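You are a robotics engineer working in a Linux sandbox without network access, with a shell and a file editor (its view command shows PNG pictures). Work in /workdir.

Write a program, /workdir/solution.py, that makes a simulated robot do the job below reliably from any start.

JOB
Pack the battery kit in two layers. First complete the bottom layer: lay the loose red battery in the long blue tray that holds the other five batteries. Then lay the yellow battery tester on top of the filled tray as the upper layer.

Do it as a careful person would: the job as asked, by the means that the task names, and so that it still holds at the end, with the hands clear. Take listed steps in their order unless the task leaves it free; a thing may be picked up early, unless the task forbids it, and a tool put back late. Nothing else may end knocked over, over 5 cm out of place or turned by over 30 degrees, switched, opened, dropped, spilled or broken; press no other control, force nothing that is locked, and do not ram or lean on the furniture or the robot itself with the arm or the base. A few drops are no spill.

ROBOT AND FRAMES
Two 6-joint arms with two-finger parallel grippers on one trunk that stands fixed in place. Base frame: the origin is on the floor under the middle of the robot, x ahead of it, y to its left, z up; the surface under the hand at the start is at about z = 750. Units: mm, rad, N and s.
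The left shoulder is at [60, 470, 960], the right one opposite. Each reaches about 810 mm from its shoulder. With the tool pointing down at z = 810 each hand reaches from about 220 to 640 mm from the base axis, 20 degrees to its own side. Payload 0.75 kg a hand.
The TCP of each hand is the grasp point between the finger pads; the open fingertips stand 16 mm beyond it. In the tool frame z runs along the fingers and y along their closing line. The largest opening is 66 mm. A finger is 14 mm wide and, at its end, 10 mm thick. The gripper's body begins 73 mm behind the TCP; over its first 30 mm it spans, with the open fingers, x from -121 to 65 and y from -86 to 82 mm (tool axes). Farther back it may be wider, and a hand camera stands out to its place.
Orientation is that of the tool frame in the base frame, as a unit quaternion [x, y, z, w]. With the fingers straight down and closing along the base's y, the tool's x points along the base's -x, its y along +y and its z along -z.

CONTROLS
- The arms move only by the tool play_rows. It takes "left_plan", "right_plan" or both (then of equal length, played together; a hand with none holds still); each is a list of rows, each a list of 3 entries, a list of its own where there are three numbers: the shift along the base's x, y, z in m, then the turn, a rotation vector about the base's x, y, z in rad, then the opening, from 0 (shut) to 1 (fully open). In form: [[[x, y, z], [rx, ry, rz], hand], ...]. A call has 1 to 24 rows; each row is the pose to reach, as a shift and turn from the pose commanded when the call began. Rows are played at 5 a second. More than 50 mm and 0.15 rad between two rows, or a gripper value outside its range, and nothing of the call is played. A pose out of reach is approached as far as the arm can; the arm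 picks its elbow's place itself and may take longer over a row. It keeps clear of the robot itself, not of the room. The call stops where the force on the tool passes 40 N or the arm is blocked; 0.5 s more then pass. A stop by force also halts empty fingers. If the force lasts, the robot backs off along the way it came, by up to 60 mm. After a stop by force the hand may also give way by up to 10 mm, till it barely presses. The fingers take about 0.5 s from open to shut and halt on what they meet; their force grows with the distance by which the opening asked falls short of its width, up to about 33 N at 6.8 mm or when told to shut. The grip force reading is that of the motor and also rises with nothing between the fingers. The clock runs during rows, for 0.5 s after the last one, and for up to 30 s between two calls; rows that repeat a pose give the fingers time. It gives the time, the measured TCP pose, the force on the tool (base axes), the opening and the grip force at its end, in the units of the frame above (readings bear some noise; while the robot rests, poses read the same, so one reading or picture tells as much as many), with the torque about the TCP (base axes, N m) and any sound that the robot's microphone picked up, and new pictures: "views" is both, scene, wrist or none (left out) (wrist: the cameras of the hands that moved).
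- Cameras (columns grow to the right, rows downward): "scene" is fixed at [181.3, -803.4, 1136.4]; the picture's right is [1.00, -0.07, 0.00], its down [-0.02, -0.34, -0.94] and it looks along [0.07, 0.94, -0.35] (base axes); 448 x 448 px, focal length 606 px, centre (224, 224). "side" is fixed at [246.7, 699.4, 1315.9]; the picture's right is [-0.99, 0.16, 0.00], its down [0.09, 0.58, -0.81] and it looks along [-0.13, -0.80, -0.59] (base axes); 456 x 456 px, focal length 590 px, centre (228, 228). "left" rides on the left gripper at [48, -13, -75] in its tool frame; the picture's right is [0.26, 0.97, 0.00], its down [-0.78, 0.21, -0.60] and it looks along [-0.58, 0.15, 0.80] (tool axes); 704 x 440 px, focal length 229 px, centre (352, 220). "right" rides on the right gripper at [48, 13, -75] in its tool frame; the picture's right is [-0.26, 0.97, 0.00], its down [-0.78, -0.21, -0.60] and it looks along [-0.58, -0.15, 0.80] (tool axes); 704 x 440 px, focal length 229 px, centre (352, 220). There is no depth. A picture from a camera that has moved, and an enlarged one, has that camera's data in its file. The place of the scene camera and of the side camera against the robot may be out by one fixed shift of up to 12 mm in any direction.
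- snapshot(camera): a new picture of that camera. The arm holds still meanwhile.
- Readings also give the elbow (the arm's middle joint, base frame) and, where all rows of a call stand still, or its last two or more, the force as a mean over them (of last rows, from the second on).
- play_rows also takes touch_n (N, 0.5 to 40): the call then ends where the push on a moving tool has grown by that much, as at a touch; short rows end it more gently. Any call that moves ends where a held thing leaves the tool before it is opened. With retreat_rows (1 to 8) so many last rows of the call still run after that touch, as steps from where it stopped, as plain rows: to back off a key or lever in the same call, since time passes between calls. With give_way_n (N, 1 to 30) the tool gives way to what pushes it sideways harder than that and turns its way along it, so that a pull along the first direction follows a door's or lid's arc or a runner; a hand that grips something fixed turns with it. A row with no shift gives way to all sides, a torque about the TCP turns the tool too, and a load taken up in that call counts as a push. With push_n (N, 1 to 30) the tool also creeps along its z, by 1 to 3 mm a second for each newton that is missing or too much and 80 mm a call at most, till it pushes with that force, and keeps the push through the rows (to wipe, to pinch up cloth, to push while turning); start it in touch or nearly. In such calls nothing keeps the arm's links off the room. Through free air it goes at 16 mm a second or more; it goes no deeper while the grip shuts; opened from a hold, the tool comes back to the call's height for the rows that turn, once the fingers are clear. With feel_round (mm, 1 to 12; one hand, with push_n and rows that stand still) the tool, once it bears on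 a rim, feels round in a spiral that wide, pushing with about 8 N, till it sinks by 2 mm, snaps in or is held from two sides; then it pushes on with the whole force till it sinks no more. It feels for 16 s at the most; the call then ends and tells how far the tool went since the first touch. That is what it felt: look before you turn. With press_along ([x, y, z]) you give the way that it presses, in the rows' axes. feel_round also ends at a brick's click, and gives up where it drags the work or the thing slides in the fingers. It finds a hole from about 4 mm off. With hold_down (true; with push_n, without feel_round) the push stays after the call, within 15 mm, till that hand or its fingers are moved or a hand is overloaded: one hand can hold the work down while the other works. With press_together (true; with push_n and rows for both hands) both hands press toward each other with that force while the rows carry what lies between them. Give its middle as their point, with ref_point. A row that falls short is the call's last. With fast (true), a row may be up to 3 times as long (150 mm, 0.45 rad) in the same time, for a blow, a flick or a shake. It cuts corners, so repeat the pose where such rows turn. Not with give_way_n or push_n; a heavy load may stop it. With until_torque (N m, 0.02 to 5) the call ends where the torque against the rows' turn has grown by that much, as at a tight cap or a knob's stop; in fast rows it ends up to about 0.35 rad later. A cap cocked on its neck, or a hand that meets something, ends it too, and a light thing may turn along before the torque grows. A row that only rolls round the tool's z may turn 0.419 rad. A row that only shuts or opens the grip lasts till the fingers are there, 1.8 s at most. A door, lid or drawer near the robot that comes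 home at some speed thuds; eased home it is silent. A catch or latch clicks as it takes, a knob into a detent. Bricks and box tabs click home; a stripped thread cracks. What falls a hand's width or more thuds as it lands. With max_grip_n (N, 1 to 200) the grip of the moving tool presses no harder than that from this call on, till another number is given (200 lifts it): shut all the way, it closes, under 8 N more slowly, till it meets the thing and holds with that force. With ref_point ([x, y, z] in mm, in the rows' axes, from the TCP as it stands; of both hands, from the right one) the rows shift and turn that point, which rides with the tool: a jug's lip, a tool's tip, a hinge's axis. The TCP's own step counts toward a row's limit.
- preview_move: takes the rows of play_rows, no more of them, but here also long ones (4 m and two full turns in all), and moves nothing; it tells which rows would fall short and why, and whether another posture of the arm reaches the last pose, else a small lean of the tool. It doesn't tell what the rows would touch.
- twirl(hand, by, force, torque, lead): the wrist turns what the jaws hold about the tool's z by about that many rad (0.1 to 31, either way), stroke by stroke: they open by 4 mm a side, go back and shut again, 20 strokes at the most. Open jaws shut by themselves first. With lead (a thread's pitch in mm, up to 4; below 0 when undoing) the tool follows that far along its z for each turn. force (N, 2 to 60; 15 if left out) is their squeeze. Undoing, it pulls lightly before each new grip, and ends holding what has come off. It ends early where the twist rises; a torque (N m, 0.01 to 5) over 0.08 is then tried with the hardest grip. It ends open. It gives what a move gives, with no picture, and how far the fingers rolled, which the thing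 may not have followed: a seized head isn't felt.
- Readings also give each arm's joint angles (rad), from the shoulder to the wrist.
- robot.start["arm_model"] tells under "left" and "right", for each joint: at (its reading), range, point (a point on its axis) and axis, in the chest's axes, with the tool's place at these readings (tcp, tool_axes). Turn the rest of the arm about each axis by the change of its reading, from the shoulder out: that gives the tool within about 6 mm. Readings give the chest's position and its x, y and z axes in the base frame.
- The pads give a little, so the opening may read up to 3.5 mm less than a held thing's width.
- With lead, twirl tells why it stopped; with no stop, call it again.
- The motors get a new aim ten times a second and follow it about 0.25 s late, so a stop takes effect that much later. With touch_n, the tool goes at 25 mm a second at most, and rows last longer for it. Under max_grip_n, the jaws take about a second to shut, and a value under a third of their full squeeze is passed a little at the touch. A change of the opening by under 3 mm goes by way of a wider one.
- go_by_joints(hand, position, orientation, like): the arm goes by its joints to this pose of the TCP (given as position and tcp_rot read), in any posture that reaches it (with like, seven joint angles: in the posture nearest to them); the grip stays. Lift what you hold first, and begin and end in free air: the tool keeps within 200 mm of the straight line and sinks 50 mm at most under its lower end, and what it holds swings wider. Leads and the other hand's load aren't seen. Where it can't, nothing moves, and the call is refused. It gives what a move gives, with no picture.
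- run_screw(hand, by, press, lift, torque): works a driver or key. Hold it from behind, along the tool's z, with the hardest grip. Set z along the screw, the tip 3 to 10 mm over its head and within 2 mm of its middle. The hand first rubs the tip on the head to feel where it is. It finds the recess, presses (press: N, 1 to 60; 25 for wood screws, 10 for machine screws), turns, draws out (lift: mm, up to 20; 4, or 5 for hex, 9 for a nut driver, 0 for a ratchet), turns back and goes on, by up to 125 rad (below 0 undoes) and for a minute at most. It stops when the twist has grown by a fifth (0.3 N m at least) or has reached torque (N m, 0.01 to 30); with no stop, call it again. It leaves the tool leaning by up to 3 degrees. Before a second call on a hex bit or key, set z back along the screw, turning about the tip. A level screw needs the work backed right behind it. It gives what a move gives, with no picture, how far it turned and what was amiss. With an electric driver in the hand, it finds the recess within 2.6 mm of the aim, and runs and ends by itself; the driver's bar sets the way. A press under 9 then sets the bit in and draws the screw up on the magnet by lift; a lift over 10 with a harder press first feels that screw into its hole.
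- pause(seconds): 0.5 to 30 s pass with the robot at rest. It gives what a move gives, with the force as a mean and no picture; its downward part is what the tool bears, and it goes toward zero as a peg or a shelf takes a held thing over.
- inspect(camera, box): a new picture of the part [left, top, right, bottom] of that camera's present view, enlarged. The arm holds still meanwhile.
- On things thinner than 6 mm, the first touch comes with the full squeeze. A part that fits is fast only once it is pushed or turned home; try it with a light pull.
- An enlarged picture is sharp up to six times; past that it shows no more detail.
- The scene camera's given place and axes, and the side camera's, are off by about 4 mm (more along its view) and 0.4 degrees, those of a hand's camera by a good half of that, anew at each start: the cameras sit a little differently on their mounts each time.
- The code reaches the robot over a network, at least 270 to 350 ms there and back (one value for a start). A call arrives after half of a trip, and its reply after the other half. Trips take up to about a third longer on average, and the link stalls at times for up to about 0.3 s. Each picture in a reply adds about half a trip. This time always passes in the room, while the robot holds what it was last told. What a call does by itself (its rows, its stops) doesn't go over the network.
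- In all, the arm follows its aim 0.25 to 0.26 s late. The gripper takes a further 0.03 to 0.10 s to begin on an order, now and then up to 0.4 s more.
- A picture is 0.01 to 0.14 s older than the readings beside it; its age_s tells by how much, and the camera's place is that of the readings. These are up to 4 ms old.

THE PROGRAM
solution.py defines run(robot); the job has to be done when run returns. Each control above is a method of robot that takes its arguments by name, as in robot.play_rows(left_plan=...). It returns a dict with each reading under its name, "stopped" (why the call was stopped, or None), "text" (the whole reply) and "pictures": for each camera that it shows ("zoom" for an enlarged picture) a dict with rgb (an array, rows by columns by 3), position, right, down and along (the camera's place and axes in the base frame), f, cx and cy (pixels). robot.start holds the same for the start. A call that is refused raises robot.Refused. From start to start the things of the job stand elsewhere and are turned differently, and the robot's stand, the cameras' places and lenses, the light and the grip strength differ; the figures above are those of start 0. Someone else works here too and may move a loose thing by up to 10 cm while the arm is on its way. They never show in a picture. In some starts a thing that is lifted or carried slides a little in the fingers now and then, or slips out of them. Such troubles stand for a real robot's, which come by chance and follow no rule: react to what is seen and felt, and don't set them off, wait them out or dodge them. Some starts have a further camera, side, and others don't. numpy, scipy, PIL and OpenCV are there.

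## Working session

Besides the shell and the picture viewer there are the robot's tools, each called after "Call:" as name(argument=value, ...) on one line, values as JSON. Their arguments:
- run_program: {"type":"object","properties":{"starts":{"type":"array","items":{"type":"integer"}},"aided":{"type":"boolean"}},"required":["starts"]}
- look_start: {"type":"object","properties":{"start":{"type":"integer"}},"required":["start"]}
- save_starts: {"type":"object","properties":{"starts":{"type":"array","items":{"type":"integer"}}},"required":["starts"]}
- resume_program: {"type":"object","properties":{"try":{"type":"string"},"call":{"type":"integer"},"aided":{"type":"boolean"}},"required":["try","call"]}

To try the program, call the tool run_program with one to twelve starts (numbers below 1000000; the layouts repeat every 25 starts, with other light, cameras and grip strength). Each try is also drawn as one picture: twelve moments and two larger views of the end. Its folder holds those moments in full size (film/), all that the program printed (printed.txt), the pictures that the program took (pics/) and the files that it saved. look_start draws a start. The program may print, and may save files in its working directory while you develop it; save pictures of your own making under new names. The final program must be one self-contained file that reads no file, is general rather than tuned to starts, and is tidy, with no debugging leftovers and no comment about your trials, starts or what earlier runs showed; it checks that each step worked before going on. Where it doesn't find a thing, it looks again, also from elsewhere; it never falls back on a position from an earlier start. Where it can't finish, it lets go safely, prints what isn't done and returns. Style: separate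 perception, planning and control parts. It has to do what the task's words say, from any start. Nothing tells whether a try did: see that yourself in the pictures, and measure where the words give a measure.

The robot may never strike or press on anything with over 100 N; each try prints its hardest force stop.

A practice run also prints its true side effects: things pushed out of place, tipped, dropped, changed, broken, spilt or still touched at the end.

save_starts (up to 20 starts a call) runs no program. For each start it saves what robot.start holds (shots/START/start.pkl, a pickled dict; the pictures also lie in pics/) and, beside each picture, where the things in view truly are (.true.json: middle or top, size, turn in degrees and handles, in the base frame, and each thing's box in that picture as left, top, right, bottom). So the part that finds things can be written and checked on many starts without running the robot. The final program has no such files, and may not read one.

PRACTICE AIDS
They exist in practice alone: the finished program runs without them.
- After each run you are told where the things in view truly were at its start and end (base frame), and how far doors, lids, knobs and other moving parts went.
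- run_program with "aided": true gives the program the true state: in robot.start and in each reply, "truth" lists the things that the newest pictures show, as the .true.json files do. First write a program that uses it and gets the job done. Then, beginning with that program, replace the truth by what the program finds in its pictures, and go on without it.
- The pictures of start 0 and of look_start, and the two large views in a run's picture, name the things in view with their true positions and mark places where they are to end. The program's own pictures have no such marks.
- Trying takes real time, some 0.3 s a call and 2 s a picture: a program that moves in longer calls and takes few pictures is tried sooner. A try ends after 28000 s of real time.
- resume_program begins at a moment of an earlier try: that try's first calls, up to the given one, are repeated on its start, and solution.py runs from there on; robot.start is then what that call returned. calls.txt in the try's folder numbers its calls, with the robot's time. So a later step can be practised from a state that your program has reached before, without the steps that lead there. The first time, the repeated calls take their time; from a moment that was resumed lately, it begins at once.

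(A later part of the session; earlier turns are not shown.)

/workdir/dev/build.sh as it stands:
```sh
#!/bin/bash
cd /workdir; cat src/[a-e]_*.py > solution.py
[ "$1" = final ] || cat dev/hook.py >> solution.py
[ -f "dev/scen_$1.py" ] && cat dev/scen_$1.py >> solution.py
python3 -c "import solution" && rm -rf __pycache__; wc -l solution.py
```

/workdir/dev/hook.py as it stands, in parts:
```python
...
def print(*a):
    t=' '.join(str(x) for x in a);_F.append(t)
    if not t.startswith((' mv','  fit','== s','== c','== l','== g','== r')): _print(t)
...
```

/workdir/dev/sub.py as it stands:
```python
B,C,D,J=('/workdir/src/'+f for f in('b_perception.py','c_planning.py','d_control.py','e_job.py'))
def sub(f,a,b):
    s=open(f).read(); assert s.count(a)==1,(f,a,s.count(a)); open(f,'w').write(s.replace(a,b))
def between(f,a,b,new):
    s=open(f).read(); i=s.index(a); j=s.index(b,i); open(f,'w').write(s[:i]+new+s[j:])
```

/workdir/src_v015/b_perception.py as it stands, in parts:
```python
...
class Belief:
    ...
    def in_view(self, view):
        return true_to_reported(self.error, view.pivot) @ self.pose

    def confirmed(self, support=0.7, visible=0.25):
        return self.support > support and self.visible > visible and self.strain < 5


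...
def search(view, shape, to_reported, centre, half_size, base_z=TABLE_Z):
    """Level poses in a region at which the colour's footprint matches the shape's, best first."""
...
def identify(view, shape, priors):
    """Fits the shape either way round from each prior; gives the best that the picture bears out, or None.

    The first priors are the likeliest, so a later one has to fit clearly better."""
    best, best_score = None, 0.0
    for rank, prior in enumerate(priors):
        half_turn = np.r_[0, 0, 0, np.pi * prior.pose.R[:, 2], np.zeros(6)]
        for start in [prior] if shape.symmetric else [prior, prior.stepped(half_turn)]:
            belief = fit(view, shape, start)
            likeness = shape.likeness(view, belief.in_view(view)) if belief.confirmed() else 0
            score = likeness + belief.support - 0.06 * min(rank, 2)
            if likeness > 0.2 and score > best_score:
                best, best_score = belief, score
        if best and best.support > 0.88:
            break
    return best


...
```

Call:
run_program(starts=[34,37])

```text
start 34: the program ran to its end; ended at 501 s after 255 calls; force stops 0; side effects: none; picture: runs/016_start34/film.png
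truly, at the start (base frame, mm): rechargeable battery middle [263.0, -306.0, 757.0], turned 144.0 degrees; battery tray top [377.0, -104.0, 753.0], turned 90.0 degrees; battery tester middle [359.0, 236.0, 763.0], turned 146.0 degrees; battery tray middle [377.0, -104.0, 760.0], turned 90.0 degrees; red game controller right stick middle [571.0, -281.0, 801.0], turned to 0.0 degrees (shut -22.0, open 22.0); rechargeable battery middle [378.0, -31.0, 761.0], turned 114.0 degrees; sponge middle [518.0, -425.0, 766.0]; red game controller button 3 middle [580.0, -307.0, 791.0], slid to -0.0 (shut 0.0, open 2.0); red game controller button 2 middle [591.0, -318.0, 789.0], slid to -0.0 (shut 0.0, open 2.0); red game controller button 4 middle [591.0, -296.0, 789.0], slid to -0.0 (shut 0.0, open 2.0); red game controller button 1 middle [601.0, -307.0, 787.0], slid to -0.0 (shut 0.0, open 2.0); red game controller direction pad middle [569.0, -229.0, 794.0], slid to -0.0 (shut 0.0, open 2.0); red game controller middle [557.0, -255.0, 771.0], turned -90.0 degrees; rechargeable battery middle [384.0, -92.0, 761.0], turned 96.0 degrees; red game controller right shoulder button middle [614.0, -304.0, 773.0], slid to -0.0 (shut 0.0, open 2.0); print button middle [632.0, -446.0, 803.0], slid to -0.0 (shut 0.0, open 2.0)
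truly, at the end (base frame, mm): rechargeable battery middle [390.0, -61.0, 761.0], turned -81.0 degrees; battery tray top [381.0, -103.0, 753.0], turned 88.0 degrees; battery tester middle [381.0, -103.0, 781.0], turned 178.0 degrees; battery tray middle [381.0, -103.0, 760.0], turned 88.0 degrees; rechargeable battery middle [372.0, -182.0, 761.0], turned 90.0 degrees; sponge middle [518.0, -425.0, 766.0]; rechargeable battery middle [383.0, -164.0, 761.0], turned 92.0 degrees; red game controller right stick middle [571.0, -281.0, 801.0], turned to 0.0 degrees (shut -22.0, open 22.0); rechargeable battery middle [377.0, -130.0, 761.0], turned 71.0 degrees; usb stick middle [498.0, 180.0, 754.0], turned -74.0 degrees; red game controller direction pad middle [569.0, -229.0, 794.0], slid to -0.0 (shut 0.0, open 2.0); red game controller middle [557.0, -255.0, 771.0], turned -90.0 degrees; rechargeable battery middle [388.0, -92.0, 761.0], turned 94.0 degrees; battery tester button middle [382.0, -61.0, 796.0], slid to -0.0 (shut 0.0, open 2.0); mug middle [560.0, -555.0, 797.0], turned -150.0 degrees; print button middle [632.0, -446.0, 803.0], slid to -0.0 (shut 0.0, open 2.0)
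truly, parts that move: red game controller right stick turns from -22 (shut) to 22 (open) degrees: 0 at the start, 0 to 0 on the way, 0 at the end; red game controller button 3 slides from 0 (shut) to 2 (open) mm: -0 at the start, -0 to -0 on the way, -0 at the end; red game controller button 2 slides from 0 (shut) to 2 (open) mm: -0 at the start, -0 to -0 on the way, -0 at the end; red game controller button 4 slides from 0 (shut) to 2 (open) mm: -0 at the start, -0 to -0 on the way, -0 at the end; red game controller button 1 slides from 0 (shut) to 2 (open) mm: -0 at the start, -0 to -0 on the way, -0 at the end; red game controller direction pad slides from 0 (shut) to 2 (open) mm: -0 at the start, -0 to -0 on the way, -0 at the end; red game controller right shoulder button slides from 0 (shut) to 2 (open) mm: -0 at the start, -0 to -0 on the way, -0 at the end; print button slides from 0 (shut) to 2 (open) mm: -0 at the start, -0 to -0 on the way, -0 at the end
== packed battery False [22.9 64.8  6.1] 180 [-0.1 -0. ]
The battery is drawn clear first.
== tow ->  48.9
   !! 90 stopped in row 9 (right hand): the force on the tool changed by as much as  
== packed battery True [42.6 -8.  10.6] 101 [ 0.4 -0.1]
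Starting over: the tester is no longer seen where it was.
== packed tester False [26.2 71.1 -0.1] 0 [-0.3 -0.2]
The tester is drawn clear first.
== tow ->  49.1
Starting over: the right hand is better placed for the tester.
== packed tester True [-0.9  1.  18.3] 0 [ 0.5 -0.5]
The kit is packed.

start 37: the program ran to its end; ended at 719 s after 363 calls; force stops 0; side effects: cell red on the floor; cell red was dropped, not set down; picture: runs/016_start37/film.png
truly, at the start (base frame, mm): rechargeable battery middle [349.0, -342.0, 757.0], turned -28.0 degrees; battery tray top [312.0, -106.0, 753.0], turned -85.0 degrees; battery tester middle [328.0, 139.0, 763.0], turned 147.0 degrees; battery tray middle [312.0, -106.0, 760.0], turned -85.0 degrees; rechargeable battery middle [311.0, -27.0, 761.0], turned -83.0 degrees; rechargeable battery middle [302.0, -46.0, 761.0], turned -81.0 degrees; rechargeable battery middle [313.0, -79.0, 761.0], turned -102.0 degrees; rechargeable battery middle [306.0, -119.0, 761.0], turned -79.0 degrees; rechargeable battery middle [317.0, -179.0, 761.0], turned -61.0 degrees; battery tester button middle [351.0, 174.0, 778.0], slid to -0.0 (shut 0.0, open 2.0); red game controller right stick middle [621.0, -281.0, 801.0], turned to 0.0 degrees (shut -22.0, open 22.0); sponge middle [568.0, -425.0, 766.0]; red game controller direction pad middle [619.0, -229.0, 794.0], slid to -0.0 (shut 0.0, open 2.0); red game controller home button middle [630.0, -255.0, 791.0], slid to -0.0 (shut 0.0, open 2.0); red game controller middle [607.0, -255.0, 771.0], turned -90.0 degrees; red game controller left stick middle [643.0, -203.0, 796.0], turned to 0.0 degrees (shut -22.0, open 22.0)
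truly, at the end (base frame, mm): rechargeable battery middle [258.0, -76.0, 7.0], turned 23.0 degrees; battery tray top [312.0, -106.0, 753.0], turned -85.0 degrees; battery tester middle [328.0, 139.0, 763.0], turned 147.0 degrees; battery tray middle [312.0, -106.0, 760.0], turned -85.0 degrees; battery tester button middle [351.0, 174.0, 778.0], slid to -0.0 (shut 0.0, open 2.0); rechargeable battery middle [317.0, -179.0, 761.0], turned -61.0 degrees; rechargeable battery middle [306.0, -119.0, 761.0], turned -79.0 degrees; sponge middle [568.0, -425.0, 766.0]; rechargeable battery middle [313.0, -79.0, 761.0], turned -102.0 degrees; red game controller right stick middle [621.0, -281.0, 801.0], turned to 0.0 degrees (shut -22.0, open 22.0); usb stick middle [548.0, 180.0, 754.0], turned -74.0 degrees; rechargeable battery middle [302.0, -46.0, 761.0], turned -81.0 degrees; red game controller direction pad middle [619.0, -229.0, 794.0], slid to -0.0 (shut 0.0, open 2.0); red game controller home button middle [630.0, -255.0, 791.0], slid to -0.0 (shut 0.0, open 2.0); red game controller middle [607.0, -255.0, 771.0], turned -90.0 degrees; rechargeable battery middle [311.0, -27.0, 761.0], turned -83.0 degrees
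truly, parts that move: battery tester button slides from 0 (shut) to 2 (open) mm: -0 at the start, -0 to -0 on the way, -0 at the end; red game controller right stick turns from -22 (shut) to 22 (open) degrees: 0 at the start, 0 to 0 on the way, 0 at the end; red game controller direction pad slides from 0 (shut) to 2 (open) mm: -0 at the start, -0 to -0 on the way, -0 at the end; red game controller home button slides from 0 (shut) to 2 (open) mm: -0 at the start, -0 to -0 on the way, -0 at the end; red game controller left stick turns from -22 (shut) to 22 (open) degrees: 0 at the start, 0 to 0 on the way, 0 at the end; red game controller left shoulder button slides from 0 (shut) to 2 (open) mm: -0 at the start, -0 to -0 on the way, -0 at the end; print button slides from 0 (shut) to 2 (open) mm: -0 at the start, -0 to -0 on the way, -0 at the end; clone button slides from 0 (shut) to 2 (open) mm: -0 at the start, -0 to -0 on the way, -0 at the end
   !! 38  ['heard: thud, thud']
Starting over: the battery is not seen anywhere within reach.
Starting over: the left hand is better placed for the battery.
Starting over: the battery is not seen anywhere within reach.
Starting over: the battery is not seen anywhere within reach.
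Not done: the red battery is not in the tray; the tester is not on top of the tray.
```

View /workdir/runs/016_start37/film.png

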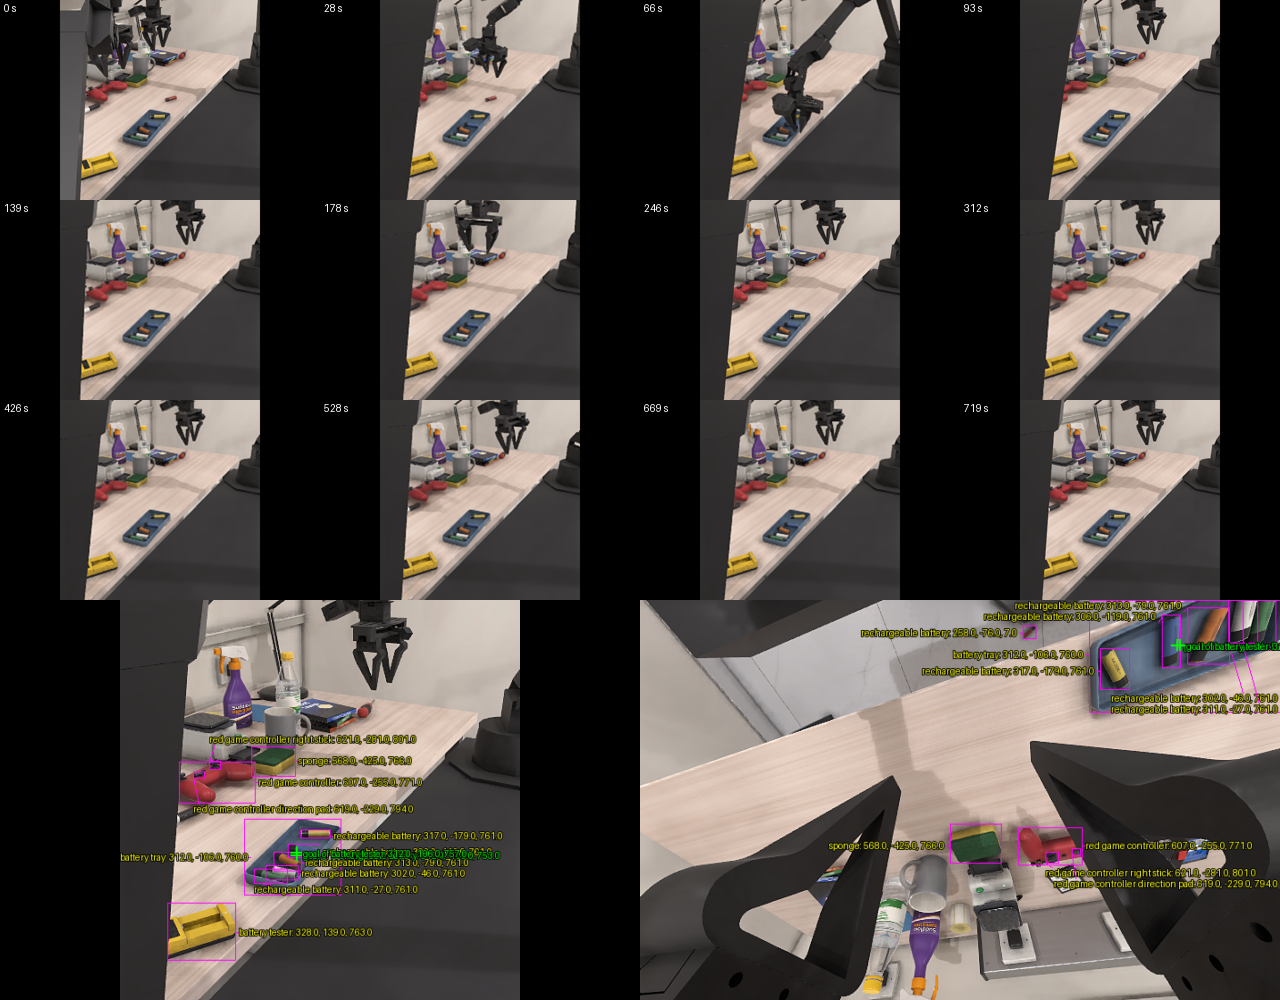

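```bash
cd /workdir/dev && grep -n "battery z" ../runs/016_start37/log.txt | awk '$7>0.65 && $9>0.15' | sed 's/  */ /g' | cut -c1-140 | head -30; grep -n "Starting\|lower\|thud" ../runs/016_start37/log.txt
```

```text
13: fit#6 c15 battery z7.0 sup 0.98 lk 0.6 vis 1.00 str 0.8 t [ 347.3 -342.6 757. ] yaw 63.4 tilt [-0. 0.] dz 1.1 w [1.3 0.8]
17: fit#8 c18 battery z4.1 sup 0.96 lk 0.6 vis 1.00 str 0.5 t [ 347.2 -342.9 757. ] yaw 63.8 tilt [-0. 0.] dz 2.3 w [1.6 0.8]
20: fit#10 c20 battery z3.2 sup 0.97 lk 0.6 vis 1.00 str 0.3 t [ 347.1 -343.3 757. ] yaw 63.9 tilt [-0. 0.] dz 2.1 w [1.9 0.6]
22: fit#11 c22 battery z2.8 sup 0.95 lk 0.6 vis 1.00 str 0.6 t [ 347.1 -344.2 757.1] yaw 64.0 tilt [ 0. -0.] dz 1.7 w [1.9 0.6]
28: fit#12 c28 battery z2.3 sup 0.89 lk 0.5 vis 0.49 str 0.8 t [ 8.3 -0.2 11.4] yaw -179.7 tilt [-0.8 -0. ] dz 0.0 w [-0. 0.]
30: fit#13 c30 battery z1.0 sup 0.87 lk 0.5 vis 0.48 str 0.8 t [ 7.9 -0.2 12. ] yaw -179.5 tilt [-2. -0.] dz -0.0 w [-0. 0.]
33: fit#15 c32 battery z1.0 sup 0.97 lk 0.6 vis 0.46 str 0.9 t [ 8.5 -0.2 10.9] yaw -179.9 tilt [ 0.1 -0. ] dz 0.0 w [-0. -0.]
37: fit#17 c35 battery z1.0 sup 0.97 lk 0.5 vis 0.46 str 0.4 t [ 8.7 -0.2 10.4] yaw -179.8 tilt [ 0.7 -0. ] dz 0.0 w [ 0. -0.]
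318: fit#267 c118 battery z7.0 sup 0.76 lk 0.6 vis 0.57 str 1.5 t [644.1 91.1 757. ] yaw -11.5 tilt [-0. 0.] dz -0.5 w [ 0.2 -2.2]
320: fit#269 c118 battery z7.0 sup 0.76 lk 0.6 vis 0.57 str 1.4 t [642.4 91.5 757.7] yaw -11.5 tilt [-0.2 0. ] dz -0.4 w [ 0.2 -2.2]
322: fit#271 c118 battery z7.0 sup 0.76 lk 0.6 vis 0.54 str 1.5 t [610.7 98.6 760.9] yaw -12.0 tilt [-5.1 0.8] dz 0.6 w [ 0.1 -0.2]
324: fit#273 c118 battery z7.0 sup 0.76 lk 0.6 vis 0.56 str 2.5 t [637.8 93.1 761.7] yaw -11.6 tilt [-0.7 -0.1] dz 0.2 w [ 0.2 -2.2]
601: fit#522 c193 battery z7.0 sup 0.76 lk 0.4 vis 0.57 str 1.3 t [628.1 96.9 763.6] yaw -8.5 tilt [18.3 -0. ] dz -0.5 w [ 0.5 -2.3]
1252: fit#1121 c356 battery z7.0 sup 0.79 lk 0.5 vis 0.52 str 0.7 t [627.6 81.7 762.1] yaw -7.6 tilt [17.3 1. ] dz 3.9 w [-2.5 -0.7]
25:== lower -> -0.1 31.9
41:== lower -> -0.0 12.9
42:   !! 38  ['heard: thud, thud']
326:Starting over: the battery is not seen anywhere within reach.
602:Starting over: the left hand is better placed for the battery.
933:Starting over: the battery is not seen anywhere within reach.
1282:Starting over: the battery is not seen anywhere within reach.
```

```bash
cd /workdir/dev && python3 fits.py 016_start37:267,522,1121 >/dev/null; sed -n '595,625p' ../runs/016_start37/log.txt | sed 's/  */ /g' | cut -c1-130 | grep -v "sup 0.[0-5]"
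```

```text
 fit#522 c193 battery z7.0 sup 0.76 lk 0.4 vis 0.57 str 1.3 t [628.1 96.9 763.6] yaw -8.5 tilt [18.3 -0. ] dz -0.5 w [ 0.5 -2.3]
Starting over: the left hand is better placed for the battery.
 mv c194 t380.4 l [295.7 -69.9 879.6] err [ 2. 1.7 -5.6] rot [ 0.4 -0.2 0.1] F [-11.0, 23.5, -1.3] w 65.9 
 fit#523 c196 tray z1.9 sup 0.99 lk 1.0 vis 0.87 str 1.4 t [ 317.6 -100.2 750. ] yaw 98.1 tilt [ 0. -0.] dz 4.0 w [-2.8 -0.4]
== gap [-41. 6. 10.7] 95
== survey battery -> 
== choose_grip battery -> ('left', (-12, 0, 0), 0, 16, 0) 
 mv c198 t387.4 l [556.6 105.1 850.9] err [-3.2 -3.9 2.9] rot [-0.5 0.6 0. ] F [-2.6, 0.4, 4.9] w 65.9 
 fit#524 c200 battery z3.2 sup 0.71 lk 0.0 vis 1.00 str 4.7 t [533.1 176.4 783. ] yaw 104.8 tilt [-1.2 -0. ] dz -0.8 w [ 3.4 -0.4]
 fit#526 c200 battery z3.2 sup 0.73 lk 0.0 vis 1.00 str 3.6 t [534.8 170.1 779.1] yaw 104.2 tilt [-7.1 1.7] dz 1.3 w [-1.4 -1.8]
 fit#528 c200 battery z3.2 sup 0.73 lk 0.0 vis 1.00 str 1.8 t [535. 168. 777.7] yaw 103.9 tilt [-9.2 -1.3] dz 1.6 w [-2.9 -2. ]
```

View /workdir/pics/a.png

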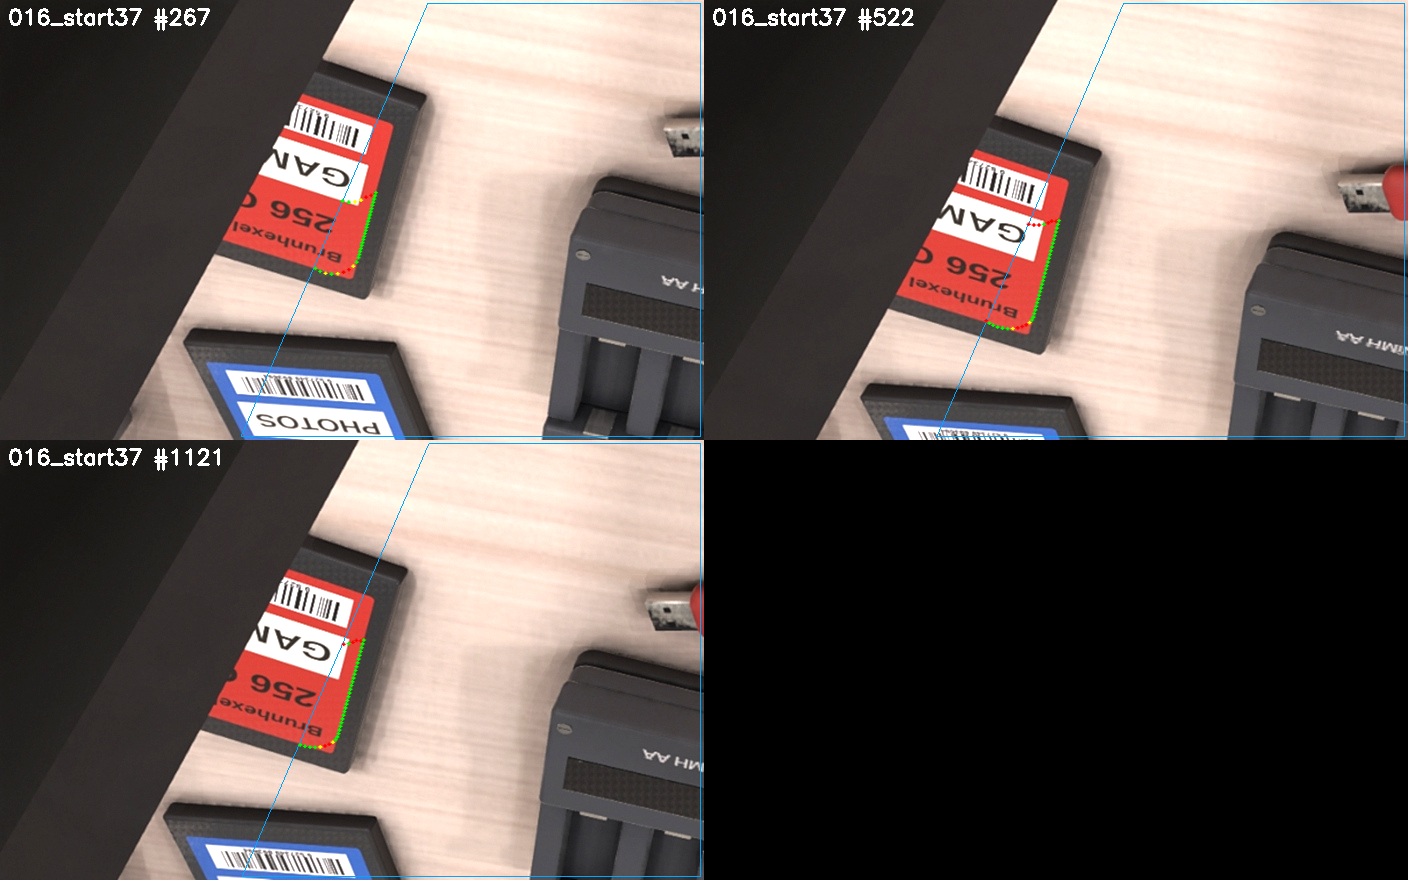

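```bash
cd /workdir/runs && grep -H "battery z" 0{09,10,11,12,13,14,15,16}*/log.txt | python3 -c "
import sys,re,numpy as np
R=[]
for l in sys.stdin:
    m=re.search(r'^(\S+)/log.*fit#(\d+) c\d+ battery z(\S+) sup (\S+) lk (\S+) vis (\S+) str (\S+) t \[([^\]]*)\]',l)
    if not m: continue
    t=[float(x) for x in m.group(8).split()]
    s,lk,v=map(float,m.group(4,5,6))
    if t[2]>700 and s>0.7 and lk>=0.2 and (v<0.85 or s<0.85): print(m.group(1,2,3),s,lk,v,t)
    if t[2]>700 and s>0.7 and lk>=0.2: R.append((s,v))
print(len(R))
"
```

```text
('009_start11', '44', '6.1') 0.73 0.7 1.0 [296.5, -5.8, 754.1]
('009_start14', '26', '5.7') 0.72 0.7 1.0 [278.4, 3.4, 755.6]
('009_start14', '28', '5.7') 0.82 0.7 1.0 [278.4, 3.0, 756.2]
('009_start14', '34', '3.8') 0.82 0.6 1.0 [283.5, 3.1, 757.3]
('009_start14', '36', '3.8') 0.82 0.6 1.0 [281.4, -3.3, 756.7]
('009_start14', '37', '3.2') 0.76 0.6 1.0 [281.9, 0.2, 757.1]
('009_start14', '38', '2.8') 0.79 0.6 1.0 [281.4, 0.5, 757.2]
('009_start14', '41', '5.0') 0.73 0.6 1.0 [274.7, 6.5, 753.7]
('009_start14', '45', '3.6') 0.83 0.6 1.0 [272.9, 5.3, 756.9]
('009_start14', '47', '3.6') 0.82 0.6 1.0 [272.8, 5.6, 751.1]
('009_start14', '49', '3.6') 0.83 0.6 1.0 [272.7, 5.1, 751.9]
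('009_start14', '51', '3.6') 0.82 0.6 1.0 [272.2, 3.3, 751.4]
('009_start14', '53', '5.6') 0.81 0.6 1.0 [274.4, 8.9, 756.9]
('009_start14', '55', '5.6') 0.82 0.6 1.0 [274.4, 8.9, 755.2]
('009_start14', '60', '5.4') 0.79 0.6 1.0 [276.1, 8.1, 756.7]
('009_start4', '7', '7.0') 0.81 0.6 1.0 [323.9, -257.2, 757.0]
('009_start4', '17', '2.7') 0.81 0.7 1.0 [327.8, -260.3, 757.1]
('009_start4', '27', '5.6') 0.87 0.6 0.63 [238.0, 39.5, 756.6]
('009_start4', '29', '5.6') 0.87 0.6 0.64 [238.0, 39.9, 755.2]
('009_start4', '31', '5.6') 0.87 0.6 0.63 [237.9, 39.3, 756.9]
('009_start4', '39', '5.4') 0.82 0.7 1.0 [236.3, 35.1, 757.0]
('009_start4', '41', '5.4') 0.82 0.7 1.0 [236.4, 35.2, 757.6]
('009_start4', '51', '5.6') 0.84 0.7 1.0 [238.9, 39.8, 756.9]
('009_start4', '63', '5.6') 0.78 0.7 1.0 [236.0, 35.2, 757.0]
('009_start4', '65', '5.6') 0.79 0.7 1.0 [236.0, 35.3, 757.6]
('009_start4', '73', '6.0') 0.79 0.7 1.0 [238.0, 39.5, 755.2]
('009_start4', '151', '7.0') 0.84 0.6 1.0 [243.0, 32.0, 757.0]
('009_start4', '162', '3.2') 0.83 0.6 1.0 [241.1, 38.5, 757.0]
('009_start4', '163', '2.9') 0.81 0.5 1.0 [241.3, 38.4, 757.1]
('009_start4', '489', '5.1') 0.82 0.6 1.0 [237.8, 39.0, 754.4]
('009_start4', '491', '5.1') 0.75 0.6 1.0 [238.2, 40.3, 753.0]
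('009_start4', '809', '6.0') 0.77 0.6 1.0 [237.2, 39.2, 754.2]
('010_start13', '6', '6.8') 0.92 0.7 0.51 [490.6, -212.9, 754.7]
('010_start13', '53', '7.0') 0.72 0.6 1.0 [325.2, -54.0, 757.0]
('010_start13', '55', '7.0') 0.72 0.6 1.0 [325.1, -54.4, 757.2]
('010_start13', '57', '7.0') 0.72 0.6 1.0 [325.2, -52.1, 760.3]
('010_start13', '75', '6.0') 0.83 0.6 1.0 [327.6, -36.9, 757.0]
('010_start13', '83', '18.4') 0.84 0.6 1.0 [339.2, -68.8, 756.9]
('010_start13', '85', '6.0') 0.81 0.6 1.0 [327.4, -36.6, 757.1]
('010_start13', '87', '6.0') 0.83 0.6 1.0 [331.4, -36.6, 761.6]
('010_start13', '93', '6.0') 0.82 0.7 1.0 [328.8, -36.0, 757.1]
('010_start13', '95', '6.0') 0.84 0.7 1.0 [332.3, -36.2, 761.5]
('010_start13', '101', '6.0') 0.79 0.6 1.0 [328.7, -34.5, 757.1]
('010_start13', '103', '6.0') 0.81 0.6 1.0 [331.6, -34.6, 761.1]
('010_start13', '121', '7.0') 0.76 0.6 1.0 [333.1, -53.4, 754.4]
('010_start13', '123', '7.0') 0.75 0.6 1.0 [333.2, -35.8, 760.9]
('010_start13', '127', '6.2') 0.82 0.6 1.0 [329.1, -34.4, 757.1]
('010_start13', '129', '6.2') 0.84 0.6 1.0 [331.0, -34.5, 759.8]
('010_start13', '135', '5.8') 0.79 0.6 1.0 [328.5, -34.1, 757.1]
('010_start13', '137', '5.8') 0.81 0.6 1.0 [330.7, -34.0, 761.6]
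('010_start13', '143', '5.8') 0.79 0.6 1.0 [330.1, -32.9, 762.0]
('010_start13', '147', '7.0') 0.8 0.6 1.0 [301.4, -64.0, 756.9]
('010_start13', '149', '7.0') 0.84 0.6 1.0 [301.5, -65.4, 744.0]
('010_start13', '151', '7.0') 0.84 0.6 1.0 [299.1, -66.3, 749.0]
('010_start14', '46', '18.8') 0.81 0.5 1.0 [271.6, -14.3, 757.0]
('011_start16', '58', '5.6') 0.8 0.6 1.0 [350.0, -24.6, 755.6]
('011_start16', '79', '6.2') 0.84 0.6 1.0 [351.6, -157.3, 757.0]
('011_start9', '61', '4.6') 0.81 0.6 1.0 [325.8, 31.4, 757.0]
('011_start9', '63', '4.6') 0.84 0.6 1.0 [325.8, 30.9, 754.8]
('011_start9', '68', '3.4') 0.84 0.6 1.0 [325.6, 32.3, 757.0]
('011_start9', '69', '2.9') 0.82 0.6 1.0 [325.7, 32.5, 757.0]
('012_start9', '21', '5.1') 0.81 0.7 1.0 [324.7, -72.2, 752.3]
('012_start9', '23', '5.1') 0.77 0.7 1.0 [324.6, -72.3, 755.8]
('012_start9', '59', '3.4') 0.84 0.6 1.0 [326.1, 32.4, 757.0]
('012_start9', '60', '2.9') 0.82 0.6 1.0 [326.4, 32.8, 757.0]
('014_start17', '38', '4.3') 0.73 0.2 0.92 [289.3, 70.7, 763.3]
('016_start34', '21', '5.6') 0.97 0.7 0.71 [311.3, -71.4, 756.1]
('016_start37', '267', '7.0') 0.76 0.6 0.57 [644.1, 91.1, 757.0]
('016_start37', '269', '7.0') 0.76 0.6 0.57 [642.4, 91.5, 757.7]
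('016_start37', '271', '7.0') 0.76 0.6 0.54 [610.7, 98.6, 760.9]
('016_start37', '273', '7.0') 0.76 0.6 0.56 [637.8, 93.1, 761.7]
('016_start37', '522', '7.0') 0.76 0.4 0.57 [628.1, 96.9, 763.6]
('016_start37', '1121', '7.0') 0.79 0.5 0.52 [627.6, 81.7, 762.1]
378
```

```bash
cd /workdir/dev && python3 - <<'EOF'
from sub import *
sub(B,'''    The first priors are the likeliest, so a later one has to fit clearly better."""''','''    The first priors are the likeliest, so a later one has to fit clearly better, as does a partly hidden outline."""''')
sub(B,'''            likeness = shape.likeness(view, belief.in_view(view)) if belief.confirmed() else 0
''','''            confirmed = belief.confirmed(support=1 - 0.3 * belief.visible)
            likeness = shape.likeness(view, belief.in_view(view)) if confirmed else 0
''')
EOF
cd .. && dev/build.sh; awk 'length>120{print FILENAME": "FNR": "length}' src/*.py
```

```text
1418 solution.py
```

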